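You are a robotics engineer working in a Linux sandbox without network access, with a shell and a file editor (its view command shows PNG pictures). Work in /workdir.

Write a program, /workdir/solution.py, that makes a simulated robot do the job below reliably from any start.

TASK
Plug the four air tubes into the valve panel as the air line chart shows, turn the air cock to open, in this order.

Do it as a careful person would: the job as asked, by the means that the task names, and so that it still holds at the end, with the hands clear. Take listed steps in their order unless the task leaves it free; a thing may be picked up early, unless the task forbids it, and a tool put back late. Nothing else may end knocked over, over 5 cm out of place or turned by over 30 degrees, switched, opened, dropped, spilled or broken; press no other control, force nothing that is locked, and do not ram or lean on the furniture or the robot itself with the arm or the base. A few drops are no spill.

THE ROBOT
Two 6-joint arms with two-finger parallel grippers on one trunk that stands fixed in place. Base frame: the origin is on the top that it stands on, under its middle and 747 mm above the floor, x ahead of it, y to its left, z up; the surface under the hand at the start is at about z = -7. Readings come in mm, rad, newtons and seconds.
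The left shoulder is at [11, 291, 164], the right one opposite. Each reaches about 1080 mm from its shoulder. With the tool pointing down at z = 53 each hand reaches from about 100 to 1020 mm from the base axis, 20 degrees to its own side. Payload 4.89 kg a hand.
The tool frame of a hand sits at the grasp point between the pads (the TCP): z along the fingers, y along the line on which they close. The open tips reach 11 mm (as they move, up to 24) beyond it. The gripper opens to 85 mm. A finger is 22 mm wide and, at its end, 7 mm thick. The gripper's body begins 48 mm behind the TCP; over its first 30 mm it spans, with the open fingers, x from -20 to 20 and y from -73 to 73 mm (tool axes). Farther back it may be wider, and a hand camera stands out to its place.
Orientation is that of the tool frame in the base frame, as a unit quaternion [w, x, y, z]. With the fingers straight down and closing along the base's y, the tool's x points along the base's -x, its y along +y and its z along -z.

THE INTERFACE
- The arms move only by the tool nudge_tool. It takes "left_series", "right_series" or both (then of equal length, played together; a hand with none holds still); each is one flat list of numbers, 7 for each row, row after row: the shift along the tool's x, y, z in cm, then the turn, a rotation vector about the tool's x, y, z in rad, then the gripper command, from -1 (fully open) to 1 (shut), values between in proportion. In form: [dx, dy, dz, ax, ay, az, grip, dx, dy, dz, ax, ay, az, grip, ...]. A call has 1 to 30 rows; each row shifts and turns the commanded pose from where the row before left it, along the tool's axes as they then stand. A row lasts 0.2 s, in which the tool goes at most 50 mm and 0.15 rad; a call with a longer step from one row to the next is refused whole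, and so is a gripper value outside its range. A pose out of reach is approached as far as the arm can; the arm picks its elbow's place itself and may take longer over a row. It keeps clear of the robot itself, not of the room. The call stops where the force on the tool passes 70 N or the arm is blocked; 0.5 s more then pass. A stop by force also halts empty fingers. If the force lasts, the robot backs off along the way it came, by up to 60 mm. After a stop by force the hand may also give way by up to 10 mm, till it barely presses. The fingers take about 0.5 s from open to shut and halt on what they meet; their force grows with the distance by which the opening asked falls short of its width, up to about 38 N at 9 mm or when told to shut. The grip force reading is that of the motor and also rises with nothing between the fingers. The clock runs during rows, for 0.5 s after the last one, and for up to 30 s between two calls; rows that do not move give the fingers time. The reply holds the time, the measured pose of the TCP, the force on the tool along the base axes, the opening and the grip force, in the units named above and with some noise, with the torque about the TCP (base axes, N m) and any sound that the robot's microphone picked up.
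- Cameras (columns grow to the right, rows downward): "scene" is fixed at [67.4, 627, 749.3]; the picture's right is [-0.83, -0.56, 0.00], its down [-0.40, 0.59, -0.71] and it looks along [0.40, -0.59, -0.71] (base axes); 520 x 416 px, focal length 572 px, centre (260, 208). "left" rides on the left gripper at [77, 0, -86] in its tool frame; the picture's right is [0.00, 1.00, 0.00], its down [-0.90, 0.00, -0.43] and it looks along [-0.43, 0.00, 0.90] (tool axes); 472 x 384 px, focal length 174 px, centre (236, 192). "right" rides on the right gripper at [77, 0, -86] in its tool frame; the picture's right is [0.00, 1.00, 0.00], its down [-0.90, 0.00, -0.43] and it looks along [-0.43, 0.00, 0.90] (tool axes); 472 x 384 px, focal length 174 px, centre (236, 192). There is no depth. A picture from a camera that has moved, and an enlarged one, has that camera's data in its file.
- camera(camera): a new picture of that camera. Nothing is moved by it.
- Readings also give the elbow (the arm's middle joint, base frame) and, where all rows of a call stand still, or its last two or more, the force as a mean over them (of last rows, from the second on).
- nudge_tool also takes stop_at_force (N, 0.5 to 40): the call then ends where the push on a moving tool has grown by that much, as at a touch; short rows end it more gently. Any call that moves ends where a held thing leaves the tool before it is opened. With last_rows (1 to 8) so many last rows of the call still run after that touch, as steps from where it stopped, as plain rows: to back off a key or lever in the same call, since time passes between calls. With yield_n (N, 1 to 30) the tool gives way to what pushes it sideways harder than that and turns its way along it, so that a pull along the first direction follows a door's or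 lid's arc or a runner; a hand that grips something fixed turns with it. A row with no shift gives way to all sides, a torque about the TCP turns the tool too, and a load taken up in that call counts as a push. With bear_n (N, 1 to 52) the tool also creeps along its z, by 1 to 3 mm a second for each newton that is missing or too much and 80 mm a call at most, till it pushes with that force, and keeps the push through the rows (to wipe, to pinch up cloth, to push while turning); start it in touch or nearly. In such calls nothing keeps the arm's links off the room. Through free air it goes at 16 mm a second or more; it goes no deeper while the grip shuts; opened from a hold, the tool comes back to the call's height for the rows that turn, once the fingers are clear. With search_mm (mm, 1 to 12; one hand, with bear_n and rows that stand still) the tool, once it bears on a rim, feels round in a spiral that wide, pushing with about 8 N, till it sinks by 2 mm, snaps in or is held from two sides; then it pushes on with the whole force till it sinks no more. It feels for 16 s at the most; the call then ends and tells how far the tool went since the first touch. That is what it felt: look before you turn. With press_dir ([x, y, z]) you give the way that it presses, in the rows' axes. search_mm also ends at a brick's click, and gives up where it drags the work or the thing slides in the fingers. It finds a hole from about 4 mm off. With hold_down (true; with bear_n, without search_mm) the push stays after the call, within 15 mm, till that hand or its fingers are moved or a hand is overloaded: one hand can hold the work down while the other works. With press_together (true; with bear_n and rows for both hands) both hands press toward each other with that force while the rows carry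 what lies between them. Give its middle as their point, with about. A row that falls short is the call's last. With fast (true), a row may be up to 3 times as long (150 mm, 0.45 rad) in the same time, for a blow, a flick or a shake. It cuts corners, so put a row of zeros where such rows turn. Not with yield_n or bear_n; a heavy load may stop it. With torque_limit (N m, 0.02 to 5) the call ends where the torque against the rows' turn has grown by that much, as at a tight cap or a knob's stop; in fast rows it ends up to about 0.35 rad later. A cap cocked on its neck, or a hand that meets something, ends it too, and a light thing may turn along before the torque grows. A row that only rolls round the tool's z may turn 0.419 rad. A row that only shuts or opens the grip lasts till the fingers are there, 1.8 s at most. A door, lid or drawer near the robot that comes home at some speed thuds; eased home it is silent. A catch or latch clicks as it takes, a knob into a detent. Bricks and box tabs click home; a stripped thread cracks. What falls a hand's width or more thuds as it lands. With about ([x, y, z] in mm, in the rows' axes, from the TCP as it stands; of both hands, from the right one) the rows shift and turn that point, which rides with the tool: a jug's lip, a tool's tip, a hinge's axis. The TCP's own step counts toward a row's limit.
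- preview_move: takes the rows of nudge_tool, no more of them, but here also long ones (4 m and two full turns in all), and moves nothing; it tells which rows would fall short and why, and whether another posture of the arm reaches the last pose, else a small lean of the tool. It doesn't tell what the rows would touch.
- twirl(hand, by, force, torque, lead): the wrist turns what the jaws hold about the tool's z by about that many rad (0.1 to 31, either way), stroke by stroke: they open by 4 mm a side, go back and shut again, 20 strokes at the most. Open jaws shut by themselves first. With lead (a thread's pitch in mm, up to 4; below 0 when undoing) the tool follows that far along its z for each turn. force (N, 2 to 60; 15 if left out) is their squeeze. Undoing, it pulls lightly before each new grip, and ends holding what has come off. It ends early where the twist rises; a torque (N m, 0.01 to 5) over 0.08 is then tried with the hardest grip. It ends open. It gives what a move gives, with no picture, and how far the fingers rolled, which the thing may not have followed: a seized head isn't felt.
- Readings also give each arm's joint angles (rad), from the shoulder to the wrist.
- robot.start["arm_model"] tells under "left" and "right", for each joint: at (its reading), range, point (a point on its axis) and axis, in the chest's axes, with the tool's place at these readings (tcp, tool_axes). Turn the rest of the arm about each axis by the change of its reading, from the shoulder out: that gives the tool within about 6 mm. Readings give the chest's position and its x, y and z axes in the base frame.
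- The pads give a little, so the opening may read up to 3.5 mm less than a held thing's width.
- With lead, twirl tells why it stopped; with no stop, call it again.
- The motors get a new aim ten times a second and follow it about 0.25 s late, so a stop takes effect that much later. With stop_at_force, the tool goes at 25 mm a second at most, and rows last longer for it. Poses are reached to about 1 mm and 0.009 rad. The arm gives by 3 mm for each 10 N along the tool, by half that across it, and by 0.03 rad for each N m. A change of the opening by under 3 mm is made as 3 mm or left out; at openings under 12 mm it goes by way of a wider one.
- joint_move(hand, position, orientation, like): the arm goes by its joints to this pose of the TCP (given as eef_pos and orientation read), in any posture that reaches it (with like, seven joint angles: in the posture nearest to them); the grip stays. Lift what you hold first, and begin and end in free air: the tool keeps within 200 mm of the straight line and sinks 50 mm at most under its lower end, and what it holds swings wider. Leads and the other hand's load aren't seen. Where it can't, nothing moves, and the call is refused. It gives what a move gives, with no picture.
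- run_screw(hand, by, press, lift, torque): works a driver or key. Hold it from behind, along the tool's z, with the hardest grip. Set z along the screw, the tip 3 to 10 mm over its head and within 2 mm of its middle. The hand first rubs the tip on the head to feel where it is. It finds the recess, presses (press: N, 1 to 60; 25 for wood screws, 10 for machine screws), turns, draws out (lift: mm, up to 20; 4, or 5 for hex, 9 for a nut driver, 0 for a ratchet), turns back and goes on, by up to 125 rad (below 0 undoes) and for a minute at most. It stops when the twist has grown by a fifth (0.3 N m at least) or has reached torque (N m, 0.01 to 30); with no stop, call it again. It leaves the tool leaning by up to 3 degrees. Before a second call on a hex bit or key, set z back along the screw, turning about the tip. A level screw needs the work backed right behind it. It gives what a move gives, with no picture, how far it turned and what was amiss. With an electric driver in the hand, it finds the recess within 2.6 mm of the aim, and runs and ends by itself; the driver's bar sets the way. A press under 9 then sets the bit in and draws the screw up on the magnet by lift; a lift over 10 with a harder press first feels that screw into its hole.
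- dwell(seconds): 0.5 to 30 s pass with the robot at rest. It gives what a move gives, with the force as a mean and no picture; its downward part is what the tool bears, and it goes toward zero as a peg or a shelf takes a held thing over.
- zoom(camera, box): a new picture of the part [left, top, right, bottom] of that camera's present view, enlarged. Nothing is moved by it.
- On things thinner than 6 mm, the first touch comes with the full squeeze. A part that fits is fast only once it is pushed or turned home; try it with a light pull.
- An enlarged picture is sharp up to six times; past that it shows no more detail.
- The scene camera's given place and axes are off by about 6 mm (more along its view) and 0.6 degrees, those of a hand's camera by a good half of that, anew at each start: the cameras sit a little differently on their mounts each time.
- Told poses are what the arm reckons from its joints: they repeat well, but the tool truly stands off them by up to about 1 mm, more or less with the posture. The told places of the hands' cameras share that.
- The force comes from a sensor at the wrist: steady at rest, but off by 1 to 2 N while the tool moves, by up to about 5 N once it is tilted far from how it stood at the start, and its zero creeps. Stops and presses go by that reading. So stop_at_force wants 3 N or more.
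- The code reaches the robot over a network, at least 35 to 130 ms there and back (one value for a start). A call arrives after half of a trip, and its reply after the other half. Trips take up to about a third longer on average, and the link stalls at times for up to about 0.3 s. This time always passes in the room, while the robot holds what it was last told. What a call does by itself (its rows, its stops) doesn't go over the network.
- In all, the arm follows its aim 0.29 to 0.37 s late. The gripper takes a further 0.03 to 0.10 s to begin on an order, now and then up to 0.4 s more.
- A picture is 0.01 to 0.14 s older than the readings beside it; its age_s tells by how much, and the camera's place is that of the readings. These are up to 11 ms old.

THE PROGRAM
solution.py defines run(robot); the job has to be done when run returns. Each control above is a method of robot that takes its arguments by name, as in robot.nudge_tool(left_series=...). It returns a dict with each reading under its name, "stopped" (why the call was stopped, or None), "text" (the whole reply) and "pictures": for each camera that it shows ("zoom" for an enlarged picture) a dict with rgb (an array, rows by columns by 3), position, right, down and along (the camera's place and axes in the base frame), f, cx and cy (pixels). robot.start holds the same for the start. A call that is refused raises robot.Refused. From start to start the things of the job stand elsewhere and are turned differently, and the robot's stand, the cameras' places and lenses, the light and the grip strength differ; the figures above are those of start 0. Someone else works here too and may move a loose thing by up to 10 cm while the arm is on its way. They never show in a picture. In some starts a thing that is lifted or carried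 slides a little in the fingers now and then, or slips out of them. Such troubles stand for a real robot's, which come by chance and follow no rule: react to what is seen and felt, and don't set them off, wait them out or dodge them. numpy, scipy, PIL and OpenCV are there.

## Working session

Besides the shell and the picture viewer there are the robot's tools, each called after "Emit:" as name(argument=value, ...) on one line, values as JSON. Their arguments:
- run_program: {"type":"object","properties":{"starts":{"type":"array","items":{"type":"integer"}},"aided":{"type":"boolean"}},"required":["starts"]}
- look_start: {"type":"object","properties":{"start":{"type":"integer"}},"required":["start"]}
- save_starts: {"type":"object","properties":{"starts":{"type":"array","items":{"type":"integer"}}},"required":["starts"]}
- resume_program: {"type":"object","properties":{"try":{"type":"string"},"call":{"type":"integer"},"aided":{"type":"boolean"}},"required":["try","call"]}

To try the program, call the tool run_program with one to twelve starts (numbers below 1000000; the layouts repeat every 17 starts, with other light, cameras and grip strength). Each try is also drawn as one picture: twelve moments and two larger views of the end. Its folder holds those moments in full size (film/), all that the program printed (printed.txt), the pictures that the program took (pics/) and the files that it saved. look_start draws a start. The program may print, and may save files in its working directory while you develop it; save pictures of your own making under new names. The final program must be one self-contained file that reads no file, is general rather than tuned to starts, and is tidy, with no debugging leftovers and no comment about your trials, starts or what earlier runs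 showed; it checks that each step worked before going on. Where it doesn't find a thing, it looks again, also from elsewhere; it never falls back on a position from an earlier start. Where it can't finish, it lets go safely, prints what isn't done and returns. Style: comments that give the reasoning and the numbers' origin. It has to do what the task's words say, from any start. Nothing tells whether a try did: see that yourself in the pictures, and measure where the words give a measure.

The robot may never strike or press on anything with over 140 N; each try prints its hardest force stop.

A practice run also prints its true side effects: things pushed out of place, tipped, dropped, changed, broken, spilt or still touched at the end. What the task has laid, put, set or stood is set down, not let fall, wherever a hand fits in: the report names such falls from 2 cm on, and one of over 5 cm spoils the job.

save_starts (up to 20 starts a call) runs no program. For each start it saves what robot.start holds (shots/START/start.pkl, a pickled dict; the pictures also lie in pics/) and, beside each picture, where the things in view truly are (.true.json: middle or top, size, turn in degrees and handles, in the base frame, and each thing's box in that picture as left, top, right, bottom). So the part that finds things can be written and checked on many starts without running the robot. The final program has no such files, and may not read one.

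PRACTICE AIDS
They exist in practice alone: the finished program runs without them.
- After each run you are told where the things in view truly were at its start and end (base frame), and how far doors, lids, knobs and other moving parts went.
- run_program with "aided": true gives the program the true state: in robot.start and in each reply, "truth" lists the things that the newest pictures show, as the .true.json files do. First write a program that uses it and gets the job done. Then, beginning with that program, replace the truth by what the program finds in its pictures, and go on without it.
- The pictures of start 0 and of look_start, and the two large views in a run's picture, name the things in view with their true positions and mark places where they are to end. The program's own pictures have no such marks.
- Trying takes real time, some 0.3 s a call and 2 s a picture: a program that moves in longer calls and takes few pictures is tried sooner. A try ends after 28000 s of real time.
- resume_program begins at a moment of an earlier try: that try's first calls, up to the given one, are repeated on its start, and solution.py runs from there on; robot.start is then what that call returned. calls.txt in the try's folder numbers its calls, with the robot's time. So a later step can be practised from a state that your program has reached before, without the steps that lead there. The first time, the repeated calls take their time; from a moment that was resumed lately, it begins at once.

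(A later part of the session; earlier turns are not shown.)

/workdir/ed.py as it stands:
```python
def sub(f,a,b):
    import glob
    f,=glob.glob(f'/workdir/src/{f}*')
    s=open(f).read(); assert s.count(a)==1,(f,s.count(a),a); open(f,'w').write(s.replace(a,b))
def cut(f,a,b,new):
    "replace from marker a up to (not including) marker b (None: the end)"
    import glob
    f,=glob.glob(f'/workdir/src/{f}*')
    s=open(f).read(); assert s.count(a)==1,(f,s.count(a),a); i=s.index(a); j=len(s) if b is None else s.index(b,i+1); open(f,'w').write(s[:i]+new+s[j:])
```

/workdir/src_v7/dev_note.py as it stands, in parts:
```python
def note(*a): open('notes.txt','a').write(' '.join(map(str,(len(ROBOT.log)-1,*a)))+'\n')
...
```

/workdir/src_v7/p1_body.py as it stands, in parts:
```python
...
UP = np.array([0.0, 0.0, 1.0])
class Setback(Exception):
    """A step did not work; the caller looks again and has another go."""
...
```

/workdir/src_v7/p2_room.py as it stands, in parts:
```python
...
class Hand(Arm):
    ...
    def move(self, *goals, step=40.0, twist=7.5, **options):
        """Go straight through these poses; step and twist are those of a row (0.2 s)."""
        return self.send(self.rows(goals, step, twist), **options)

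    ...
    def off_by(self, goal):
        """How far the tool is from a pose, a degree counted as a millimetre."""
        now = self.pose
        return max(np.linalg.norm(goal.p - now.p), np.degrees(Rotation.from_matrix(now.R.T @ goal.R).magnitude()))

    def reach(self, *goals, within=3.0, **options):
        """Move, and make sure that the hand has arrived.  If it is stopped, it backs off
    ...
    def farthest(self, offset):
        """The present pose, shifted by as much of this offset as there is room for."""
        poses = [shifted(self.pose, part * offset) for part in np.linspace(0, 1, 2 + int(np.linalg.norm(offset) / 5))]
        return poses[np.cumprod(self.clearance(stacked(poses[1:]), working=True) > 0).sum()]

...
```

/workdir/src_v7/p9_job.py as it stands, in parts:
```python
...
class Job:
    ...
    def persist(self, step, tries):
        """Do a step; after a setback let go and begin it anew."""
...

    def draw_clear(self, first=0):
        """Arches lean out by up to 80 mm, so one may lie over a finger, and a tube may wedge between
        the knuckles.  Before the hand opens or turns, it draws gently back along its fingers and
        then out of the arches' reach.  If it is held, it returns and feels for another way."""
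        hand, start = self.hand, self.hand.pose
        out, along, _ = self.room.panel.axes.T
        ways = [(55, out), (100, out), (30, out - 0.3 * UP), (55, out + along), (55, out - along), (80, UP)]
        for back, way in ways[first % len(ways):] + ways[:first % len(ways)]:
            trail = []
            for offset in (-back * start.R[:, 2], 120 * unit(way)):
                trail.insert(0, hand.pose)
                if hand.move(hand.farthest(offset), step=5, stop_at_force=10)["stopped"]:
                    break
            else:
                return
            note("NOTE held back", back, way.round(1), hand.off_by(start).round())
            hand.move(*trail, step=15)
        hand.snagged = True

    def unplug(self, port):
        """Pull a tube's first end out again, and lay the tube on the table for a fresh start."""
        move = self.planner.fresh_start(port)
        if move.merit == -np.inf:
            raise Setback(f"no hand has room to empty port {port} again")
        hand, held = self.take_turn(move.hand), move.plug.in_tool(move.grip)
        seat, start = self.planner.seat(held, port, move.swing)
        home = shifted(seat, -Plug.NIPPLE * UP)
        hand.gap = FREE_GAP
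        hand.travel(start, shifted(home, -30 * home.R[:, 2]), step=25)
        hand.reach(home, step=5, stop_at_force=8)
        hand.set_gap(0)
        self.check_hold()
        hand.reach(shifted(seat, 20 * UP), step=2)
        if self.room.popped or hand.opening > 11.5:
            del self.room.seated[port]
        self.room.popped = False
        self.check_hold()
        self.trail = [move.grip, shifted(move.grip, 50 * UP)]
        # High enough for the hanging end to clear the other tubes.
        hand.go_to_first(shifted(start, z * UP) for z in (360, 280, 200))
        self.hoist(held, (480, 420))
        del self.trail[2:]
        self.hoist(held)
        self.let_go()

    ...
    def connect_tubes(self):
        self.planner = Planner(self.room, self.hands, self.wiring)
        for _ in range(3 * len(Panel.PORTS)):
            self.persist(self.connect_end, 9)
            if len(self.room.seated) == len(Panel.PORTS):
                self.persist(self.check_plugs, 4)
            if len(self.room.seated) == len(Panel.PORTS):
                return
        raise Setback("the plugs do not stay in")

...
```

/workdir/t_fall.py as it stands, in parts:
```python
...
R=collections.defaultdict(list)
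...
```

```bash
cd /workdir && cat build.sh ed.py mkres.py off.py rep.py; echo ----; cat src/dev_log.py src/dev_note.py src/dev_aid.py src/dev_resume.py src/dev_room.py src/x_go.py src/x_go1.py src/x_esc.py
```

```text
#!/bin/sh
cat src/p[0-9]_*.py "$@" > solution.py && python -m py_compile solution.py
def sub(f,a,b):
    import glob
    f,=glob.glob(f'/workdir/src/{f}*')
    s=open(f).read(); assert s.count(a)==1,(f,s.count(a),a); open(f,'w').write(s.replace(a,b))
def cut(f,a,b,new):
    "replace from marker a up to (not including) marker b (None: the end)"
    import glob
    f,=glob.glob(f'/workdir/src/{f}*')
    s=open(f).read(); assert s.count(a)==1,(f,s.count(a),a); i=s.index(a); j=len(s) if b is None else s.index(b,i+1); open(f,'w').write(s[:i]+new+s[j:])
# mkres.py run call : dev file that restores the room for a resumed try
from off import *
d,call=sys.argv[1],int(sys.argv[2]); log,pics,job=setup(d); P=job.room.panel; seated={}
for p in true_plugs([p for p in pics if p.call<=call][-1].truth):
    for n,at in P.ports.items():
        if np.linalg.norm(p.centre-at-10*UP)<6: seated[n]=p.colour
if not seated:
    for w in map(str.split,open(f'runs/{d}/notes.txt')):
        if w[1]=='next': port,col=w[5],w[2]
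        if w[1]=='push' and w[3]=='snap' and int(w[0])<=call: seated[port]=col
open('src/dev_room.py','w').write(f'''

def restored(robot):
    job=resumed(robot); room=job.room; r=_pk.loads({open(f"runs/{d}/room.pkl","rb").read()!r})
    room.table=r['table']; room.walls=r['walls']; job.wiring=r['wiring']; room.seated={seated!r}
    room.panel=Panel([0,0,0],0); room.panel.__dict__.update(r['panel']); room.chart=Chart([0,0,0],0,1); room.chart.__dict__.update(r['chart'])
    for h,m,q in zip(job.hands,r['mounts'],r['rests']): h.mount=m; h.rest=h.station=Pose(*q)
    job.hand=max(job.hands,key=lambda h:h.off_by(h.rest)); job.planner=Planner(room,job.hands,job.wiring)
    return job
''')
print(seated)
import glob,pickle,sys,json
for f in sorted(glob.glob('src/p[0-9]_*.py')): exec(compile(open(f).read(),f,'exec'))
class FH:
    def __init__(s,gap=85,mount=None): s.gap=gap; s.mount=np.zeros(6) if mount is None else np.array(mount)
def load(d):
    log=pickle.load(open(d+'/log.pkl','rb')); pics=[]; gap={'left':85,'right':85}
    for i,(n,k,r) in enumerate(log):
        for p in r.get('pictures',{}).values():
            if p['rgb'].ndim==1: p['rgb']=cv2.imdecode(p['rgb'],1)
        for h in gap:
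            if h+'_opening' in r: gap[h]=r[h+'_opening']
        if n in('camera','zoom') and k['camera']!='scene':
            p=Picture(list(r['pictures'].values())[0],FH(gap[k['camera']])); p.name=k['camera']; p.truth=r.get('truth'); p.call=i; pics.append(p)
    return log,pics
def truth0(s):
    T={}
    for f in glob.glob(f'shots/{s%17}/pics/*.true.json'):
        for t in json.load(open(f))['things']: T[(t['name'],tuple(t['centre']))]=t
    return list(T.values())

def setup(d):
    """job (room as at the end) and calibrated pictures of a logged run"""
    import os
    d=d if '/' in d else 'runs/'+d
    log,pics=load(d)
    class RB: start=log[0][2]
    job=Job(RB); room=job.room
    for p in pics: p.hand=job.hands[p.name=='right']
    if os.path.exists(d+'/room.pkl'):
        r=pickle.load(open(d+'/room.pkl','rb')); room.table=r['table']; room.walls=r['walls']; job.wiring=r['wiring']
        room.panel=Panel([0,0,0],0); room.panel.__dict__.update(r['panel']); room.chart=Chart([0,0,0],0,1); room.chart.__dict__.update(r['chart'])
        for h,m,q in zip(job.hands,r['mounts'],r['rests']): h.mount=m; h.rest=h.station=Pose(*q)
    else:
        room.walls=find_walls(pics[0],room.table) or find_walls(pics[1],room.table); k=[p.name for p in pics].index('left')
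        for hand in job.hands:
            while hand.clearance(hand.rest) < 5 and abs(hand.rest.p[1]) > 200: hand.rest = hand.station = shifted(hand.rest, (0, -20 * hand.side, 0))
        room.panel=find_plate(pics[k],room.table); sight=[]
        for i,p in enumerate(pics[k+2:k+12]):
            p.remount(p.hand.mount); c=p.on_level(np.array(p.rgb.shape[1::-1])/2,room.panel.origin[2]); a=room.panel.local(c)[1]
            for n in ('AB' if a>90 else 'CD' if a<-90 else '1234'):
                px=find_ring(p,room.panel.ports[n],13,room.panel.scale)
                if px is not None: sight.append((p,n,px))
            if sight: room.panel,miss=fit_panel(room.panel,sight,job.hands)
        room.table=room.panel.origin[2]-Panel.MOUTH_HEIGHT*room.panel.scale
        room.chart,job.wiring=read_chart(pics[k+1].remount(job.hands[0].mount),room); P=room.panel; C=room.chart
        pickle.dump(dict(table=room.table,walls=room.walls,panel=P and P.__dict__,chart=C and C.__dict__,mounts=[h.mount for h in job.hands],rests=[tuple(h.rest) for h in job.hands],wiring=job.wiring),open(d+'/room.pkl','wb'))
    for p in pics: p.remount(p.hand.mount)
    job.planner=Planner(room,job.hands,job.wiring)
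    return log,pics,job
def at_call(job,log,n):
    for _,_,r in log[:n+1]: job.readings.update(r)
def true_plugs(T):
    out=[]
    for t in T or []:
        if t['name'].endswith('air plug'):
            col=t['name'].split()[0]; c=np.array(t['centre']); tube=[u for u in T if u['name']==col+' air tube']
            if not tube: continue
            back=min((np.array(k) for k in tube[0]['corners']),key=lambda k:np.linalg.norm(k-c))
            n=unit(c-back); out.append(Plug(col,c-3.3*n,n))
    return out
def err(p,T):
    c=[q for q in T if q.colour==p.colour]
    if not c: return 'none'
    q=min(c,key=lambda q:np.linalg.norm(q.centre-p.centre)); d=p.centre-q.centre; a=unit(np.cross(UP,q.nose))
    return f'{d@q.nose:5.1f} {d@a:5.1f} {d[2]:5.1f} yaw {wrap(bearing(p.nose)-bearing(q.nose)):4.0f} tilt {p.tilt:4.0f}/{q.tilt:3.0f}'

def sim_job(s):
    """a Job with the room taken from the truth of a saved start"""
    st=pickle.load(open(f'shots/{s}/start.pkl','rb')); T=truth0(s)
    class RB: start=st
    job=Job(RB); room=job.room
    ch=[t for t in T if 'chart' in t['name']][0]; ck=[t for t in T if t['name']=='air cock'][0]
    room.walls=pickle.load(open('walls.pkl','rb'))[s%17]; yaw=bearing(room.walls[0][0]); room.table=ch['foot_top_z'][0]
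    room.panel=Panel(np.array(ck['pivot'])-turn(UP,yaw)@Panel.COCK,yaw)
    cy=wrap(ch['yaw']+90); room.chart=Chart(np.array([*ch['centre'][:2],room.table])-level(cy)*ch['size'][1]/2,cy,ch['size'][0])
    job.wiring=dict(blue=('1','C'),yellow=('A','2'),red=('3','D'),green=('B','4'))
    return job,true_plugs(T)
def note(*a): pass
def TRUTH(*a): return ''
def explain(h,pose,gap=21,working=True):
    room,other=h.room,h.other; joints,at,P,r=h.balls(pose,gap); out={}
    if np.isnan(joints).any(): return 'unreach'
    margin=np.where(np.arange(len(r))<h.HAND,12.,3. if working else 20.)
    def put(k,d,first=0): d=(d-r)[first:]; out[f'{k}{d.argmin()+first}']=round(d.min())
    put('fix',room.fixed_distance(P)-margin); put('chart',room.chart.distance(P)-margin-.6); put('low',np.where(r<15,999,room.low_distance(P)-margin))
    put('upper',segment_distance(P,at['shoulder'],at['upper_end'])-82,h.WRIST); put('shoul',segment_distance(P,at['shoulder'],h.base)-90,h.WRIST)
    put('fore',segment_distance(P,at['elbow'],at['fore_end'])-62,h.HAND)
    put('base',segment_distance(P,h.base*[1,1,0],h.base)-85,h.WRIST); put('obase',segment_distance(P,other.base*[1,1,0],other.base)-85,h.WRIST)
    ix=np.arange(len(r)); put('arch',room.arch_distance(P).clip(-999,999)-np.select([ix<h.ELBOW,np.tile(not working,len(r)),ix<h.HAND,r>21],[-999,25,5,-15],-999))
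    _,_,c,sz=other.balls(other.station,85); D=cdist(P,c)-sz; put(f'oth{np.unravel_index((D-r[:,None]).argmin(),D.shape)[1]}_',D.min(1)-28)
    rm=np.minimum(joints-h.limits[:,0],h.limits[:,1]-joints); out[f'j{rm.argmin()+1}']=round(3*(rm.min()-4))
    k=min(out,key=out.get); return f'{k}:{out[k]}'
import sys,glob,re
# rep.py prefix [full]
for d in sorted(glob.glob(f'runs/{sys.argv[1]}*'),key=lambda d:int(d.split('start')[-1])):
    try: L=open(d+'/notes.txt').read().split('\n')
    except: print(d,'no notes'); continue
    print('==',d,' '.join(''.join([w[2][0],w[4][0].upper(),w[5]])+f'({w[3]})' for w in map(str.split,L) if len(w)>5 and w[1]=='next'))
    for i,l in enumerate(L):
        w=l.split()
        if len(w)<2: continue
        odd=(w[1] in('SETBACK','GAVE','angle','NOTE') or (w[1]=='push' and (w[3]!='snap' or w[2]!='32')) or (w[1]=='descent' and w[2]=='True' and float(w[4])>1)
             or (w[1]=='close' and (float(w[2])<.85 or ('err' in w and float(w[w.index('err')+1])>2.5)))
             or (w[1]=='hover' and len(w)>9 and (max(abs(float(w[k])) for k in(4,6,8))>2.2 or int(w[10])>5)))
        if odd or len(sys.argv)>2: print('   ',l[:170])
----


# ---- development only: log every call and reply
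import pickle as _pk, time as _time, traceback as _tb
class Logged:
    def __init__(s, robot):
        s._r = robot; s.start = robot.start; s.Refused = robot.Refused; s.log = [('start', {}, robot.start)]; s.t0 = _time.time(); s.truth = robot.start.get('truth')
    def __getattr__(s, name):
        f = getattr(s._r, name)
        def call(**k):
            r = f(**k); s.log.append((name, k, r))
            if r.get('truth') is not None: s.truth = r['truth']
            return r
        return call
    def save(s):
        for _,_,r in s.log:
            for p in r.get('pictures',{}).values():
                if p['rgb'].ndim==3: p['rgb']=cv2.imencode('.webp',p['rgb'],[cv2.IMWRITE_WEBP_QUALITY,101])[1].ravel()
        job=JOB[0]; room=job.room; P=room.panel; C=room.chart
        _pk.dump(dict(table=room.table,walls=room.walls,panel=P and P.__dict__,chart=C and C.__dict__,mounts=[h.mount for h in job.hands],rests=[tuple(h.rest) for h in job.hands],wiring=job.wiring),open('room.pkl','wb'))
        _pk.dump(s.log, open('log.pkl', 'wb')); print('real time', round(_time.time() - s.t0), 'cpu', round(_time.process_time()))
JOB=[]; _init=Job.__init__
def _i(s,r): _init(s,r); JOB.append(s)
Job.__init__=_i


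def note(*a): open('notes.txt','a').write(' '.join(map(str,(len(ROBOT.log)-1,*a)))+'\n')
def TRUTH(p,pose=None):
    T=ROBOT.truth or []; out=[]
    for t in T:
        if t['name']==p.colour+' air plug':
            c=np.array(t['centre']); tube=[u for u in T if u['name']==p.colour+' air tube']
            if not tube: continue
            n=unit(c-min((np.array(k) for k in tube[0]['corners']),key=lambda k:np.linalg.norm(k-c))); out.append((c-3.3*n,n,t['tilt']))
    if not out: return ''
    c,n,t=min(out,key=lambda q:np.linalg.norm(q[0]-p.centre)); d=c-p.centre
    if pose is not None:
        away=unit(pose.R[:,2]*[-1,-1,0]); return f'true-model away {d@away:.1f} side {d@pose.R[:,1]:.1f} up {d[2]:.1f} tilt {t} nose.away {np.degrees(n@away):.0f}'
    return f'err {np.linalg.norm(d):.1f} dz {d[2]:.1f} ang {np.degrees(np.arccos(n@p.nose)):.0f}'

def tplugs(colour):
    T=ROBOT.truth; out=[]
    for t in T:
        if t['name']==colour+' air plug':
            c=np.array(t['centre']); tube=[u for u in T if u['name']==colour+' air tube']
            n=unit(c-min((np.array(k) for k in tube[0]['corners']),key=lambda k:np.linalg.norm(k-c))) if tube and 'corners' in tube[0] else UP
            out.append(Plug(colour,c-3.3*n,n))
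    return out
def tchart(): return [(t['centre'],t['yaw'],t['tilt']) for t in ROBOT.truth or [] if 'chart' in t['name']]
def HOVER(hand,held): note("hover", TRUTH(held.in_room(hand.pose), hand.pose))
LAST=[None]
def NEXT(job,m):
    a=job.planner.anchor(m.plug.colour); P=job.room.panel; extra=''
    if a:
        d=m.plug.centre-P.ports[a]; extra=f'landed r {np.hypot(*d[:2]):.0f} b {wrap(bearing(d)-P.yaw):.0f} (lay {LAST[0]}) nose {wrap(bearing(m.plug.nose)-P.yaw):.0f} tilt {m.plug.tilt:.0f} z {m.plug.centre[2]-job.room.table:.0f}'
    LAST[0]=m.lay
    note("next", m.plug.colour, round(m.merit), m.hand.name, m.port or '~', 'swing', m.swing, 'lay', m.lay, 'slant', round(np.degrees(np.arcsin(m.plug.nose@m.grip.R[:,2]))), extra)
def PULL(hand,seat):
    p0=hand.pose; out=[]
    for k in range(1,14):
        r=hand.move(shifted(p0,1.5*k*UP)) if k==1 else hand.send([[*(1.5*UP@p0.R),0,0,0]])
        out.append((round(hand.pose.p[2]-p0.p[2],1),round(hand.read('force')[2]),*([r.get('heard')] if r.get('heard') else [])))
        if r.get('heard'): break
    note('NOTE pull',hand.opening,hand.read('grip_force'),*out)
_run=run
def run(robot):
    global ROBOT
    robot=ROBOT=Logged(robot)
    try: _run(robot)
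    finally: robot.save()


ARM_MODEL={'left': {'at': [-0.21904, 0.09268, 0.0, 1.40516, 1.49592, 1.5708, -0.21782], 'range': [[-2.96706, 2.96706], [-1.65806, 1.95477], [0.0, 0.0], [0.03491, 2.86234], [-1.15192, 4.76475], [-2.96706, 2.96706], [-3.05433, 3.05433]], 'point': [[60.0, 420.0, 0.0], [90.0, 285.3, 0.0], [90.0, 285.3, 0.0], [99.9, 421.7, 423.2], [481.5, 506.7, 451.8], [509.1, 382.7, 451.8], [606.5, 404.4, 351.6]], 'axis': [[0.0, 0.0, -1.0], [-0.2173, 0.9761, 0.0], [0.0, 0.0, 0.0], [-0.2173, 0.9761, 0.0], [0.2173, -0.9761, 0.0], [0.9761, 0.2173, -0.0018], [0.0018, 0.0003, 1.0]], 'slides': [False, False, False, False, False, False, False], 'tcp': [606.3, 404.4, 209.6], 'tool_axes': [[-1.0, -0.0012, 0.0018], [-0.0012, 1.0, -0.0003], [-0.0018, -0.0003, -1.0]]}, 'right': {'at': [0.20298, 0.0391, 0.0, 1.63904, 1.67901, 1.57027, 0.20246], 'range': [[-2.96706, 2.96706], [-1.65806, 1.95477], [0.0, 0.0], [0.03491, 2.86234], [-1.15192, 4.76475], [-2.96706, 2.96706], [-3.05433, 3.05433]], 'point': [[60.0, -420.0, 0.0], [32.2, -284.8, 0.0], [32.2, -284.8, 0.0], [74.8, -409.8, 424.7], [456.6, -331.2, 382.7], [430.9, -206.8, 382.7], [529.0, -186.6, 282.8]], 'axis': [[0.0, 0.0, 1.0], [-0.2017, 0.9795, 0.0], [0.0, 0.0, 0.0], [-0.2017, 0.9795, 0.0], [0.2017, -0.9795, 0.0], [-0.9795, -0.2017, -0.0009], [0.0008, 0.0007, -1.0]], 'slides': [False, False, False, False, False, False, False], 'tcp': [529.1, -186.5, 140.8], 'tool_axes': [[-1.0, -0.0005, -0.0008], [-0.0005, 1.0, 0.0007], [0.0008, 0.0007, -1.0]]}}
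def resumed(robot):
    global ROBOT
    robot.start.setdefault('arm_model',ARM_MODEL)
    robot.start['pictures']={n:robot.camera(camera=n)['pictures'][n] for n in('left','right')}
    robot.start.update({k:v for k,v in robot.dwell(seconds=0.5).items() if k!='pictures'})
    ROBOT=Logged(robot); job=Job(ROBOT)
    for h in job.hands: h.gap=0 if h.read('grip_force')>10 else h.opening
    return job


def restored(robot):
    job=resumed(robot); room=job.room; r=_pk.loads(b'\x80\x04\x95\xb6\x0b\x00\x00\x00\x00\x00\x00}\x94(\x8c\x05table\x94\x8c\x16numpy._core.multiarray\x94\x8c\x06scalar\x94\x93\x94\x8c\x05numpy\x94\x8c\x05dtype\x94\x93\x94\x8c\x02f8\x94\x89\x88\x87\x94R\x94(K\x03\x8c\x01<\x94NNNJ\xff\xff\xff\xffJ\xff\xff\xff\xffK\x00t\x94bC\x08\xb0\x04\xb4*Y\xc8\x1b\xc0\x94\x86\x94R\x94\x8c\x05walls\x94]\x94(h\x02\x8c\x0c_reconstruct\x94\x93\x94h\x05\x8c\x07ndarray\x94\x93\x94K\x00\x85\x94C\x01b\x94\x87\x94R\x94(K\x01K\x03\x85\x94h\n\x89C\x18\x17\x1c\x81\x8c\x8b\x83\xef?\x89s\x0b~\x1a:\xc6?\x00\x00\x00\x00\x00\x00\x00\x00\x94t\x94bh\x04h\nC\x08\x00\x00\x00\x00\x00\x00\x87@\x94\x86\x94R\x94\x86\x94h\x13h\x15K\x00\x85\x94h\x17\x87\x94R\x94(K\x01K\x03\x85\x94h\n\x89C\x18\x8cs\x0b~\x1a:\xc6?\x17\x1c\x81\x8c\x8b\x83\xef\xbf\x00\x00\x00\x00\x00\x00\x00\x00\x94t\x94bh\x04h\nC\x08\x00\x00\x00\x00\x00@\x83@\x94\x86\x94R\x94\x86\x94e\x8c\x05panel\x94}\x94(\x8c\x06origin\x94h\x13h\x15K\x00\x85\x94h\x17\x87\x94R\x94(K\x01K\x03\x85\x94h\n\x89C\x18]\xf0p\xaf\xee\xe8g@\xa2\xe1PX\xc5\xf7;@\x9d\x8e\xf0&*\xffF@\x94t\x94b\x8c\x03yaw\x94h\x04h\nC\x08f\xe7\xda\rF\xeb%@\x94\x86\x94R\x94\x8c\x05scale\x94h\x04h\nC\x08\xf6-i\x16\x13Z\xf0?\x94\x86\x94R\x94\x8c\x04axes\x94h\x13h\x15K\x00\x85\x94h\x17\x87\x94R\x94(K\x01K\x03K\x03\x86\x94h\n\x89CH\x8fsi\x9e\x97j\xef?\xfb\rC\x8f\xb3U\xc8\xbf\x00\x00\x00\x00\x00\x00\x00\x00\xfb\rC\x8f\xb3U\xc8?\x8fsi\x9e\x97j\xef?\x00\x00\x00\x00\x00\x00\x00\x00\x00\x00\x00\x00\x00\x00\x00\x00\x00\x00\x00\x00\x00\x00\x00\x00\xff\xff\xff\xff\xff\xff\xef?\x94t\x94b\x8c\x05ports\x94}\x94(\x8c\x01A\x94h\x13h\x15K\x00\x85\x94h\x17\x87\x94R\x94(K\x01K\x03\x85\x94h\n\x89C\x18k0\x1f\xec\x14\xc6d@\x04FV|u\x9ck@\x9d\x8e\xf0&*\xffF@\x94t\x94b\x8c\x01B\x94h\x13h\x15K\x00\x85\x94h\x17\x87\x94R\x94(K\x01K\x03\x85\x94h\n\x89C\x18s{\xc2\x1e(\x8cf@?Mc#\xd7vb@\x9d\x8e\xf0&*\xffF@\x94t\x94b\x8c\x011\x94h\x13h\x15K\x00\x85\x94h\x17\x87\x94R\x94(K\x01K\x03\x85\x94h\n\x89C\x18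\xec\x19,%\xb5\xa3f@\x88\x11\x8d\xe0\xd5+T@\x9d\x8e\xf0&*\xffF@\x94t\x94b\x8c\x012\x94h\x13h\x15K\x00\x85\x94h\x17\x87\x94R\x94(K\x01K\x03\x85\x94h\n\x89C\x18\x92<\xc2ci|g@p\x1c$\x88?\xc3F@\x9d\x8e\xf0&*\xffF@\x94t\x94b\x8c\x013\x94h\x13h\x15K\x00\x85\x94h\x17\x87\x94R\x94(K\x01K\x03\x85\x94h\n\x89C\x18l%\x04\x9a\x17Uh@\xa6\x99\xfc\xdf\xfa\xb7$@\x9d\x8e\xf0&*\xffF@\x94t\x94b\x8c\x014\x94h\x13h\x15K\x00\x85\x94h\x17\x87\x94R\x94(K\x01K\x03\x85\x94h\n\x89C\x18Kp\t\xd9x-i@h[U\x15\xa8\xcd8\xc0\x9d\x8e\xf0&*\xffF@\x94t\x94b\x8c\x01C\x94h\x13h\x15K\x00\x85\x94h\x17\x87\x94R\x94(K\x01K\x03\x85\x94h\n\x89C\x18\x9do\x11\x88\x90=l@\x08\xc1R\x0ey\xc2U\xc0\x9d\x8e\xf0&*\xffF@\x94t\x94b\x8c\x01D\x94h\x13h\x15K\x00\x85\x94h\x17\x87\x94R\x94(K\x01K\x03\x85\x94h\n\x89C\x18\xc0\xd4\xc8\xf7j\x00n@H\xfa\x8a\xb1A\rd\xc0\x9d\x8e\xf0&*\xffF@\x94t\x94buu\x8c\x05chart\x94}\x94(h-h\x13h\x15K\x00\x85\x94h\x17\x87\x94R\x94(K\x01K\x03\x85\x94h\n\x89C\x18\x08\xc0\x9c\x06\x83\xfc}@\x9c\xd9\xc1\xd1\xb6\x81W@\xa0\x04\xb4*Y\xc8\x1b\xc0\x94t\x94bh4h\x04h\nC\x08`\xdaV,\x0fW,@\x94\x86\x94R\x94\x8c\x05width\x94h\x04h\nC\x08\x82\x12\x9cQ|\x88z@\x94\x86\x94R\x94h<h\x13h\x15K\x00\x85\x94h\x17\x87\x94R\x94(K\x01K\x03K\x03\x86\x94h\n\x89CH=\x92\x92\x00\xbf\x06\xef?\xc0\x1e\xf1\x7f\x9eU\xcf\xbf\x00\x00\x00\x00\x00\x00\x00\x00\xc0\x1e\xf1\x7f\x9eU\xcf?=\x92\x92\x00\xbf\x06\xef?\x00\x00\x00\x00\x00\x00\x00\x00\x00\x00\x00\x00\x00\x00\x00\x00\x00\x00\x00\x00\x00\x00\x00\x00\x00\x00\x00\x00\x00\x00\xf0?\x94t\x94b\x8c\x05marks\x94}\x94(\x8c\x04blue\x94h\x13h\x15K\x00\x85\x94h\x17\x87\x94R\x94(K\x01K\tK\x03\x86\x94h\n\x89C\xd8\x1bx7\xb9\x92\x9f|@\xda\x05\x82^^Wq@Z0<\x84\xda\x18A@`c\xd3\xf0r\x8f|@\xd4\xc4S\';\x97q@Z0<\x84\xda\x18A@\xa6No(S\x7f|@\xcd\x83%\xf0\x17\xd7q@Z0<\x84\xda\x18A@\xdf\xb99F\xd4\xc2|@O\xcf\xca)E`q@.JrO\x8c\x10C@$\xa5\xd5}\xb4\xb2|@I\x8e\x9c\xf2!\xa0q@.JrO\x8c\x10C@j\x90q\xb5\x94\xa2|@BMn\xbb\xfe\xdfq@.JrO\x8c\x10C@\xa3\xfb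;\xd3\x15\xe6|@\xc5\x98\x13\xf5+iq@\x02d\xa8\x1a>\x08E@\xe8\xe6\xd7\n\xf6\xd5|@\xbeW\xe5\xbd\x08\xa9q@\x02d\xa8\x1a>\x08E@.\xd2sB\xd6\xc5|@\xb8\x16\xb7\x86\xe5\xe8q@\x02d\xa8\x1a>\x08E@\x94t\x94b\x8c\x06yellow\x94h\x13h\x15K\x00\x85\x94h\x17\x87\x94R\x94(K\x01K\tK\x03\x86\x94h\n\x89C\xd8M~\xfdJ\xad2~@\xf7\xbe\x0c\x84\x9d5f@Z0<\x84\xda\x18A@\x92i\x99\x82\x8d"~@\xeb<\xb0\x15W\xb5f@Z0<\x84\xda\x18A@\xd8T5\xbam\x12~@\xdd\xbaS\xa7\x105g@Z0<\x84\xda\x18A@\x11\xc0\xff\xd7\xeeU~@\xe2Q\x9e\x1akGf@.JrO\x8c\x10C@W\xab\x9b\x0f\xcfE~@\xd6\xcfA\xac$\xc7f@.JrO\x8c\x10C@\x9c\x967G\xaf5~@\xc8M\xe5=\xdeFg@.JrO\x8c\x10C@\xd5\x01\x02e0y~@\xcd\xe4/\xb18Yf@\x02d\xa8\x1a>\x08E@\x1b\xed\x9d\x9c\x10i~@\xc1b\xd3B\xf2\xd8f@\x02d\xa8\x1a>\x08E@`\xd89\xd4\xf0X~@\xb4\xe0v\xd4\xabXg@\x02d\xa8\x1a>\x08E@\x94t\x94b\x8c\x03red\x94h\x13h\x15K\x00\x85\x94h\x17\x87\x94R\x94(K\x01K\tK\x03\x86\x94h\n\x89C\xd8\xc5o_\x14\xa8\xb5\x7f@Z\xe0q\xb9oxT@Z0<\x84\xda\x18A@\n[\xfbK\x88\xa5\x7f@@\xdc\xb8\xdc\xe2wU@Z0<\x84\xda\x18A@PF\x97\x83h\x95\x7f@\'\xd8\xff\xffUwV@Z0<\x84\xda\x18A@\x89\xb1a\xa1\xe9\xd8\x7f@0\x06\x95\xe6\n\x9cT@.JrO\x8c\x10C@\xcf\x9c\xfd\xd8\xc9\xc8\x7f@\x16\x02\xdc\t~\x9bU@.JrO\x8c\x10C@\x14\x88\x99\x10\xaa\xb8\x7f@\xfd\xfd"-\xf1\x9aV@.JrO\x8c\x10C@M\xf3c.+\xfc\x7f@\x06,\xb8\x13\xa6\xbfT@\x02d\xa8\x1a>\x08E@\x93\xde\xffe\x0b\xec\x7f@\xec\'\xff6\x19\xbfU@\x02d\xa8\x1a>\x08E@\xd8\xc9\x9b\x9d\xeb\xdb\x7f@\xd3#FZ\x8c\xbeV@\x02d\xa8\x1a>\x08E@\x94t\x94b\x8c\x05green\x94h\x13h\x15K\x00\x85\x94h\x17\x87\x94R\x94(K\x01K\x10K\x03\x86\x94h\n\x89B\x80\x01\x00\x00\xfc\xba\x12Sa\xa4\x80@x\xe4\xf2\xe1:\xe71\xc0Z0<\x84\xda\x18A@\x9e\xb0\xe0nQ\x9c\x80@\xc8\xe9\xad\xa9\xdc\xd2+\xc0Z0<\x84\xda\x18A@A\xa6\xae\x8aA\x94\x80@\xa0\nv\x8fC\xd7#\xc0Z0<\x84\xda\x18A@\xe4\x9b|\xa61\x8c\x80@\xd0V|\xeaT\xb7\x17\xc0Z0<\x84\xda\x18A@\xde\xdb\x93\x19\x02\xb6\x80@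 Mf-\xceX1\xc0.JrO\x8c\x10C@\x80\xd1a5\xf2\xad\x80@\x18\xbb\x94@\x03\xb6*\xc0.JrO\x8c\x10C@#\xc7/Q\xe2\xa5\x80@\xe8\xdb\\&j\xba"\xc0.JrO\x8c\x10C@\xc6\xbc\xfdl\xd2\x9d\x80@p\xf9I\x18\xa2}\x15\xc0.JrO\x8c\x10C@\xc0\xfc\x14\xe0\xa2\xc7\x80@\xc8\xb5\xd9xa\xca0\xc0\x02d\xa8\x1a>\x08E@b\xf2\xe2\xfb\x92\xbf\x80@h\x8c{\xd7)\x99)\xc0\x02d\xa8\x1a>\x08E@\x05\xe8\xb0\x17\x83\xb7\x80@8\xadC\xbd\x90\x9d!\xc0\x02d\xa8\x1a>\x08E@\xa8\xdd~3s\xaf\x80@\x10\x9c\x17F\xefC\x13\xc0\x02d\xa8\x1a>\x08E@\xa2\x1d\x96\xa6C\xd9\x80@p\x1eM\xc4\xf4;0\xc0\xd6}\xde\xe5\xef\xffF@D\x13d\xc23\xd1\x80@\xb8]bnP|(\xc0\xd6}\xde\xe5\xef\xffF@\xe7\x082\xde#\xc9\x80@\x88~*T\xb7\x80 \xc0\xd6}\xde\xe5\xef\xffF@\x8a\xfe\xff\xf9\x13\xc1\x80@\xb0>\xe5s<\n\x11\xc0\xd6}\xde\xe5\xef\xffF@\x94t\x94buu\x8c\x06mounts\x94]\x94(h\x13h\x15K\x00\x85\x94h\x17\x87\x94R\x94(K\x01K\x06\x85\x94h\n\x89C0\x84\xc0\x85\x07\xd8\x86\xfa\xbf\xd3\x82\x85M\xf8M\xfd\xbf\xab\xb9x&\x89\xe2\x10@Mx=A\x13\xef\x7f?\x16\xe6\xbe\xbbeI\xc9?~\xe6\x9c\xf0\x8d\xe5\xa2\xbf\x94t\x94bh\x13h\x15K\x00\x85\x94h\x17\x87\x94R\x94(K\x01K\x06\x85\x94h\n\x89C0\r\xb8\x8a\xf5\xdc\xc8\xd2\xbf\xb7+\xe8`5\xcf\x02\xc0\rb\x89B\x96*\x00@w\xc0\xa1E\xa0\xe6\xc0?\xf6\xfa\xe3\x17i\xc4~?Q\x0c{T\x1a\x82\xc8\xbf\x94t\x94be\x8c\x05rests\x94]\x94(h\x13h\x15K\x00\x85\x94h\x17\x87\x94R\x94(K\x01K\x03\x85\x94h\n\x89C\x18\x00\x00\x00\x00\x00\x00{@\x00\x00\x00\x00\x00\xc0r@\x00\x00\x00\x00\x00\x90\x80@\x94t\x94bh\x13h\x15K\x00\x85\x94h\x17\x87\x94R\x94(K\x01K\x03K\x03\x86\x94h\n\x89CH\x00\x00\x00\x00\x00\x00\xf0\xbf\x00\x00\x00\x00\x00\x00\x00\x00\x00\x00\x00\x00\x00\x00\x00\x00\x00\x00\x00\x00\x00\x00\x00\x00\x00\x00\x00\x00\x00\x00\xf0?\x00\x00\x00\x00\x00\x00\x00\x00\x00\x00\x00\x00\x00\x00\x00\x00\x00\x00\x00\x00\x00\x00\x00\x00\x00\x00\x00\x00\x00\x00\xf0\xbf\x94t\x94b\x86\x94h\x13h\x15K\x00\x85\x94h\x17\x87\x94R\x94(K\x01K\x03\x85\x94h\n\x89C\x18\x00\x00\x00\x00\x00\x00y@\x00\x00\x00\x00\x00\xc0w\xc0\x00\x00\x00\x00\x00\x90\x80@\x94t\x94bh\x13h\x15K\x00\x85\x94h\x17\x87\x94R\x94(K\x01K\x03K\x03\x86\x94h\n\x89CH\x00\x00\x00\x00\x00\x00\xf0\xbf\x00\x00\x00\x00\x00\x00\x00\x00\x00\x00\x00\x00\x00\x00\x00\x00\x00\x00\x00\x00\x00\x00\x00\x00\x00\x00\x00\x00\x00\x00\xf0?\x00\x00\x00\x00\x00\x00\x00\x00\x00\x00\x00\x00\x00\x00\x00\x00\x00\x00\x00\x00\x00\x00\x00\x00\x00\x00\x00\x00\x00\x00\xf0\xbf\x94t\x94b\x86\x94e\x8c\x06wiring\x94}\x94(h\x94hSho\x86\x94h\x9bhEhZ\x86\x94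h\xa2hahv\x86\x94h\xa9hLhh\x86\x94uu.')
    room.table=r['table']; room.walls=r['walls']; job.wiring=r['wiring']; room.seated={'D': 'red', '3': 'red', 'C': 'blue', '1': 'blue', '2': 'yellow', 'A': 'yellow', 'B': 'green', '4': 'green'}
    room.panel=Panel([0,0,0],0); room.panel.__dict__.update(r['panel']); room.chart=Chart([0,0,0],0,1); room.chart.__dict__.update(r['chart'])
    for h,m,q in zip(job.hands,r['mounts'],r['rests']): h.mount=m; h.rest=h.station=Pose(*q)
    job.hand=max(job.hands,key=lambda h:h.off_by(h.rest)); job.planner=Planner(room,job.hands,job.wiring)
    return job
def run(robot):
    job=restored(robot)
    try:
        job.connect_tubes(); job.persist(job.open_cock, 4); job.stand_clear()
    finally: ROBOT.save()
def run(robot):
    job=restored(robot)
    try:
        job.draw_clear(); job.persist(job.survey, 6); job.check_plugs()
    finally: ROBOT.save()
def run(robot):
    job=restored(robot)
    try:
        h=job.hand; s=h.pose; x,y,z=s.R.T; P=job.room.panel; out=P.axes[:,0]
        def go(name,poses):
            tr=[]
            for q in poses:
                tr.insert(0,h.pose); t0=h.read('torque'); f0=h.read('force')
                if h.move(q,step=5,twist=3,stop_at_force=10)['stopped']:
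                    print(name,'held leg',len(tr),'at',((h.pose.p-s.p)@s.R).round(),'F',((h.read('force')-f0)@s.R).round(),'T',((h.read('torque')-t0)@s.R).round(2)); h.move(*tr[:-1],s,step=10); return False
            print(name,'FREE'); return True
        def way(off,roll=0,yaw=0):
            a=Pose(s.p+off,turn(UP,yaw)@turn(z,roll)@s.R); b=shifted(a,-55*a.R[:,2]); return [a,b,shifted(b,120*out)]
        print('y is',(y@P.axes).round(1))
        for name,w in WAYS:
            if go(name,eval(w)): break
    finally: ROBOT.save()
WAYS=[('side+','[shifted(s,30*UP)]+way(30*UP+35*y)'),('side-','[shifted(s,30*UP)]+way(30*UP-35*y)')]
```

```bash
cd /workdir && cat t_fall.py t_top.py t_calls.py t_sh.py; ls runs | tail -50
```

```text
import glob,sys,re,collections
R=collections.defaultdict(list)
for d in sorted(sum((glob.glob(f'runs/{a}_start*') for a in sys.argv[1:]),[])):
    s=int(d.split('start')[-1]); last=None; out=[]
    for w in map(str.split,open(d+'/notes.txt')):
        if w[1]!='next': continue
        if 'landed' in w and last:
            i=w.index('landed'); b=float(w[i+4]); out.append(f'{last[2][0]}{last[4][0].upper()}{last[5]}:{float(last[7]):.0f}{float(last[9])-float(last[7]):+.0f}>{b-float(last[7]):.0f}'+('' if last[11]=='45' else f's{last[11]}'))
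        elif last: out.append(f'{last[2][0]}{last[4][0].upper()}{last[5]}:{float(last[7]):.0f}{float(last[9])-float(last[7]):+.0f}>?')
        last=w if w[9]!='None' else None
    R[s%17].append(' '.join(out))
for k in sorted(R):
    for l in R[k]: print(k,l)
# t_top.py run call ... : survey pictures rectified in the panel frame
from off import *
ims=[]
for a in sys.argv[1:]:
    d,_,call=a.partition(':'); log,pics,job=setup(d); P=job.room.panel
    call=int(call or [l.split()[0] for l in open(f'runs/{d}/notes.txt') if ' seen ' in l][0])
    G=level_grid(P.place((180,0,0))*[1,1,0]+job.room.table*UP,300,620,2.0,P.axes)[::-1,::-1]
    ps=[p for p in pics if p.call<=call][-4:]; row=[]
    for pair in (ps[:2],ps[2:]):
        im=np.zeros(G.shape[:2]+(3,),np.uint8)
        for p in pair:
            s=p.sample(p.rgb,G); m=s.any(2); im[m]=s[m]
        im=im.copy()
        for y in range(-600,601,100):
            for x in range(-100,481,100): cv2.circle(im,(int((620-y)/2),int((480-x)/2)),1+(x==0 and y==0),(255,0,255),-1)
        row.append(im)
    ims.append(np.hstack(row))
cv2.imwrite('v/a.png',np.vstack(ims)[...,::-1])
from off import *
d=sys.argv[1]; lo,hi=map(int,sys.argv[2:4]); cols=sys.argv[4:]
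log,pics,job=setup(d); P=job.room.panel
for i,(n,k,r) in list(enumerate(log))[lo:hi+1]:
    if n=='preview_move': continue
    h='left' if 'left_series' in k or k.get('camera')=='left' else 'right'
    at_call(job,log,i); H=job.hands[h=='right']; a=H.angles(H.pose); a[0]-=P.yaw
    print(i,n[:5],h[0],len(k.get(h+'_series',[]))//7,P.local(H.pose.p).round().astype(int),a.round().astype(int),'op',H.opening,'F',H.read('force').round().astype(int),r.get('heard') or '',(r['stopped'] or '')[:40],r.get('time_s'),
          *[(p.colour[0],*P.local(p.centre).round().astype(int).tolist()) for p in true_plugs(r.get('truth')) if p.colour in cols])
from off import *
np.set_printoptions(linewidth=200,suppress=True)
log,pics,job=setup('037_start1031'); room=job.room; P=room.panel; pl=job.planner
room.seated={'1':'blue','C':'blue','2':'yellow'}; at_call(job,log,165)
pl.sights=S=[Sight(p,room) for p in [p for p in pics if p.call<=165][-4:]]
p=find_plugs(S,'yellow')[0][0]; print(P.local(p.centre),bearing(p.nose)-P.yaw,p.tilt)
print(pl.next_move([p],S),pl.spans)
print([(m.hand.name,m.merit) for m in pl.plug_ins(p)]); print(LANDINGS); print(pl.prospects('yellow','2').round())
print([(m.hand.name[0],round(float(np.nan_to_num(m.merit,neginf=-99)))) for m in pl.shifts(p)])
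for h in job.hands:
    print(h.name,[round(max(pl.best_move(h,pl.landed('yellow','2',b),'A',False).merit,-99)) for b in LANDINGS])
pl.spans['yellow']=295; pl.known={}; print(pl.prospects('yellow','2').round()); print(pl.prospects('yellow','A').round())
for h in job.hands:
    print(h.name,[round(max(pl.best_move(h,pl.landed('yellow','2',b),'A',False).merit,-99)) for b in LANDINGS])
    print(h.name,[round(max(pl.best_shift(h,p,pl.landed('yellow','2',b)).merit,-99)) for b in LANDINGS])
print([round(60*litter(pl.landed('yellow','2',b),S)) for b in LANDINGS])
print(P.local(room.chart.on_face([-.5,.5],[0,0])).round(),[P.local(h.base).round() for h in job.hands])
031_start180
031_start181
031_start182
031_start183
031_start184
031_start185
031_start186
032_start1000
032_start1001
032_start1002
032_start1003
032_start1004
032_start1005
032_start1006
032_start1007
032_start1008
032_start1009
032_start1010
032_start1011
033_start1010
034_start1010
034_start1012
034_start1013
034_start1014
034_start1015
034_start1016
034_start1023
034_start1024
034_start1027
034_start1032
034_start1033
034_start1044
035_start1015
036_start1032
037_start1020
037_start1021
037_start1022
037_start1025
037_start1026
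037_start1028
037_start1029
037_start1031
037_start1034
037_start1035
037_start1036
037_start1049
038_start1029
039_start1029
040_start1029
041_start1029
```

```bash
cd /workdir && cat > /tmp/e.py <<'EOF'
from ed import *
cut('p9','    def draw_clear(self, first=0):','    def unplug(self, port):','''    def draw_clear(self, first=0):
        """Arches lean out by up to 80 mm, so one may lie over a finger or catch behind a knuckle.
        Before the hand opens or turns, it draws gently back along its fingers and then out of the
        arches' reach.  If it is held, it returns and feels for another way; only then it pulls harder."""
        hand, start = self.hand, self.hand.pose
        back, side, out = -start.R[:, 2], start.R[:, 1], self.room.panel.axes[:, 0]
        ways = [[55 * back], [60 * UP, 55 * back], [100 * back], [60 * UP, 35 * side, 70 * back],
                [60 * UP, -35 * side, 70 * back], [130 * UP, 55 * back], [25 * back]]
        for force, way in itertools.product((10, 20, 35), ways[first % len(ways):] + ways[:first % len(ways)]):
            trail = []
            for offset in way + [120 * out]:
                trail.insert(0, hand.pose)
                if hand.move(hand.farthest(offset), step=5, stop_at_force=force)["stopped"]:
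                    break
            else:
                return
            note("NOTE held back", force, len(way), len(trail), hand.off_by(start).round())
            hand.move(*trail[:-1], start, step=15)
        hand.snagged = True
        raise Setback(f"the {hand.name} hand is caught among the tubes")

''')
sub('p9','self.persist(self.check_plugs, 4)','self.persist(self.check_plugs, 9)')
EOF
PYTHONPATH=. python /tmp/e.py && python mkres.py 037_start1029 290 && ./build.sh src/dev_log.py src/dev_note.py src/dev_resume.py src/dev_room.py src/x_go1.py && python t_sh.py && python t_fall.py 030 031 032 034 037
```

```text
{'D': 'red', '3': 'red', 'C': 'blue', '1': 'blue', '2': 'yellow', 'A': 'yellow', 'B': 'green', '4': 'green'}
[145.37896398 294.38508246 -42.09000866] 80.77353650973936 40.29673440137169
None {'blue': 295.0, 'yellow': np.float64(317.8894432772853), 'red': 295.0, 'green': 295.0}
[('left', np.float64(-inf)), ('right', np.float64(-inf))]
[-90.  -82.5 -75.  -67.5 -60.  -52.5 -45.  -37.5 -30.  -22.5 -15.   -7.5   0.    7.5  15.   22.5  30.   37.5  45.   52.5  60.   67.5  75.   82.5  90. ]
[-48. -43. -35. -25. -17. -14. -15. -20. -28. -38. -45. -48. -49. -48. -44. -37. -28. -21. -20. -25. -31. -33. -31. -29. -32.]
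[('l', -99), ('r', -99), ('l', -99), ('r', -99), ('l', -99), ('r', -99), ('l', -99), ('r', -99), ('l', -99), ('r', -99), ('l', -99), ('r', -99), ('l', -99), ('r', -99), ('l', -99), ('r', -99), ('l', -99), ('r', -99), ('l', -99), ('r', -99), ('l', -99), ('r', -99)]
left [-99, -99, -99, -9, -9, -9, -7, -7, -7, -22, -99, -99, -99, -99, -99, -21, -9, -9, -9, -9, -99, -99, -20, -22, -13]
right [-99, -99, -99, -99, -99, -99, -99, -99, -99, -99, -99, -99, -99, -99, -99, -99, -99, -99, -99, -99, -99, -99, -99, -99, -99]
[-47. -42. -33. -23. -16. -12. -12. -13. -17. -24. -33. -40. -42. -39. -31. -23. -17. -13. -14. -16. -20. -23. -24. -25. -30.]
[-43. -34. -23. -14.  -8.  -6.  -6.  -9. -16. -26. -36. -43. -43. -41. -39. -41. -45. -48. -50. -50. -50. -50. -50. -50. -50.]
left [-99, -99, -20, -10, -8, -8, -8, -8, -8, -8, -11, -20, -99, -17, -10, -8, -9, -9, -9, -10, -10, -99, -14, -17, -14]
left [-99, -99, -99, -99, -99, -99, -99, -99, -99, -99, -99, -99, -99, -99, -99, -99, -99, -99, -99, -99, -99, -99, -99, -99, -99]
right [-99, -99, -99, -99, -99, -99, -99, -99, -99, -99, -99, -99, -99, -99, -99, -99, -99, -99, -99, -99, -99, -99, -99, -99, -99]
right [-99, -99, -99, -99, -99, -99, -99, -99, -99, -99, -99, -99, -99, -99, -99, -99, -99, -99, -99, -99, -99, -99, -99, -99, -99]
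[0, 0, 0, 0, 0, 0, 9, 2, 0, 0, 0, 0, 0, 0, 0, 0, 0, 1, 5, 2, 0, 2, 1, 0, 0]
[[ 292. -199.  -52.]
 [ 298.  242.  -52.]] [array([176., 379., 108.]), array([-256., -324.,  108.])]
0 gRB:-35+65>? bR1:-35+65>89 yR2:-35+65>98 rLD:35-75>-87 gR4:-45+65>95
0 gRB:-35+65>? bR1:-35+65>89 rLD:35-75>-103 yR2:-35+65>94 gR4:-45+65>81
0 gRB:-35+65>? bR1:-35+65>94 rLD:35-75>-98 yR2:-35+65>94 gR4:-45+65>90
0 gRB:-35+65>? rLD:35-75>-91 gL4:35-65>? bR1:-35+65>98 yLA:-45+65>105s53 gLB:45-65>-87s30
1 yR2:-35+65>83 gRB:-35+65>74s37 rR3:-35+65>87 bR1:-35+65>97
1 yR2:-35+65>84 rR3:-45+65>81 bR1:-35+65>103 gLB:45-65>-111s30
1 yR2:-35+65>80 rR3:-45+65>88 bR1:-35+65>97 gRB:-35+65>76s37
1 yR2:-35+65>84 rR3:-45+65>87 bR1:-35+65>99 gLB:-45+65>-17
2 rLD:35-65>-78 bLC:35-65>-88 yR2:-35+65>93 gRB:-35+75>110
2 rLD:35-65>-84 bR1:-35+65>86 yR2:-35+65>93 gRB:-35+75>106
2 rLD:35-65>-87 bR1:-35+65>85 yR2:-35+65>100 gRB:-35+75>110
2 bR1:-35+65>106 yR2:-35+65>92 rR3:-35+65>107 gRB:-35+75>109
3 rLD:35-65>-87 bLC:35-65>-100 yR2:-35+65>96 gRB:-45+65>98
3 rLD:35-65>-87 bLC:35-65>-92 yR2:-35+65>88 gRB:-45+65>78 gR4:-45+65>77
3 rLD:35-65>-92 bR1:-45+65>88 yR2:-35+65>99 gRB:-45+65>102s37
3 rLD:35-65>-87 bLC:35-65>-97 yR2:-35+65>92 gRB:-45+65>82
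4 rLD:35-65>-85 bLC:35-65>-93 gRB:-45+65>100 yR2:-35+65>101
4 rLD:35-65>-86 gRB:-45+65>91 yR2:-35+65>108 bLC:35-65>-88 yLA:-55+65>94s37
4 rLD:35-65>-82 gRB:-45+65>87 yR2:-35+65>103 bR1:-35+65>100
5 gRB:-35+65>94 rLD:35-65>-87 bR1:-35+65>87 yR2:-35+65>86
5 gRB:-35+65>81 rLD:35-65>-85 bR1:-35+65>87 yR2:-35+65>122
5 gRB:-35+65>90 rLD:35-65>-97 bR1:-35+65>87 yR2:-35+65>119
6 gRB:-35+65>96 yR2:-35+65>94 bR1:-35+65>78s37 rRD:-45+65>81
6 gRB:-35+65>93 yR2:-35+65>97 rLD:35-65>-86 bR1:-35+65>79
6 gRB:-35+65>100 bR1:-35+65>85 yR2:-35+65>97 rRD:-45+65>80
7 bR1:-35+65>98 yR2:-35+65>92 rR3:-35+65>98 gRB:-45+65>95
7 bR1:-35+65>97 rR3:-35+65>87 gRB:-45+65>97
7 bR1:-35+65>97 rR3:-35+65>82 gRB:-45+65>96 yR2:-35+65>93
7 rLD:35-75>-91 bR1:-35+65>98 yR2:-35+65>96 gRB:-45+75>103
7 rLD:35-75>-94 gRB:-45+75>103 yR2:-35+65>96 bLC:35-75>-99
8 bR1:-35+65>84 yR2:-35+65>86 rR3:-45+65>99 gRB:-35+65>96
8 bR1:-35+65>85 yR2:-35+65>89 rR3:-45+65>92 gRB:-35+65>99
8 bR1:-35+65>94 yR2:-35+65>91 rLD:35-75>-94 gRB:-35+65>98
9 rLD:35-65>-93 bLC:35-65>-84 yR2:-35+65>97 gL4:35-65>-98
9 rLD:35-65>-93 bLC:35-65>-85 yR2:-35+65>94 gRB:-45+65>95
9 rLD:35-65>-90 bLC:35-65>-85 yR2:-35+65>97 gRB:-45+65>101
9 rLD:35-65>-90 bLC:35-65>-84 yR2:-35+65>101 gRB:-45+65>97
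10 rLD:35-65>-86 bLC:35-65>-94 gL4:35-65>-88 yL2:35-65>-81
10 bLC:35-65>-94 gL4:35-65>-88 rL3:45-65>-96 yL2:35-65>-90
11 bRC:45-65>-101 yL2:35-65>-97s53 gL4:35-65>-105s53 rRD:35-65>0
11 bRC:45-65>-96 yL2:35-65>-97s53 gL4:35-65>-105 rLD:35-75>-94s53
11 bRC:45-65>-99 yR2:-45+75>? yL2:35-65>? yL2:35-65>? gL4:35-75>-104 rLD:35-75>-115s53 yL2:35-65>? yR2:-35+65>116
12 rLD:25-65>-73 yR2:-35+65>77 bR1:-35+75>87s30 gL4:35-65>-110
12 rLD:25-65>-84 bLC:45-65>-86 yR2:-35+65>? yLA:-55+65>113 gL4:35-65>-84
12 bLC:45-65>-120 rR3:-45+65>94 yR2:-35+65>? yRA:-45+55>94 gL4:35-65>-111
12 bR1:-35+65>113 bLC:45-65>-102 rLD:25-65>-83 yR2:-35+65>116 yLA:-45+65>110s53 yR2:-35+75>91s37 yLA:-45+65>85s53 gL4:35-65>-83
12 rLD:35-75>-90 bR1:-35+75>90s30 yL2:35-65>-84 gL4:35-65>-90
13 bR1:-35+65>91 gRB:-45+65>? rLD:35-65>-85 yR2:-35+65>74s30 gRB:-45+65>128s22 gL4:35-65>48 gRB:-45+65>92
13 rLD:35-65>-86 bR1:-35+65>102 gRB:-45+65>? gL4:35-65>45 yR2:-35+65>79
13 rLD:35-65>-85 bLC:35-65>-85 gRB:-45+65>81 yR2:-35+65>85
13 bR1:-35+65>102 gRB:-45+65>83 yR2:-35+65>81 rRD:-45+65>83
14 bR1:-35+65>97 rLD:35-65>? rR3:-45+65>93 gRB:-35+65>97 yR2:-35+65>103
14 bR1:-35+65>91 rLD:35-65>? rR3:-45+65>127 gRB:-35+65>96 yR2:-35+65>99
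14 bR1:-35+65>98 rLD:35-65>-97 gRB:-35+65>98 yRA:-35+65>112
15 bLC:35-75>-98 gL4:45-65>-99 rLD:35-75>-93 yR2:-35+65>98
15 bLC:35-75>-94 gL4:45-65>-96 rLD:35-75>-92 yR2:-35+65>98
15 bLC:45-65>-85 gRB:-45+55>87s53 rLD:35-75>-93 yR2:-35+65>104
16 gRB:-35+65>94 yR2:-35+65>92 bR1:-35+65>93 rLD:35-75>-102s30
16 gRB:-35+65>84 yR2:-35+65>94 bR1:-35+65>103 rLD:45-75>-94s22
16 gRB:-35+65>95 yR2:-35+65>91 bR1:-35+65>95s37 rRD:-45+65>? rR3:-35+65>? rLD:35-65>-100
```

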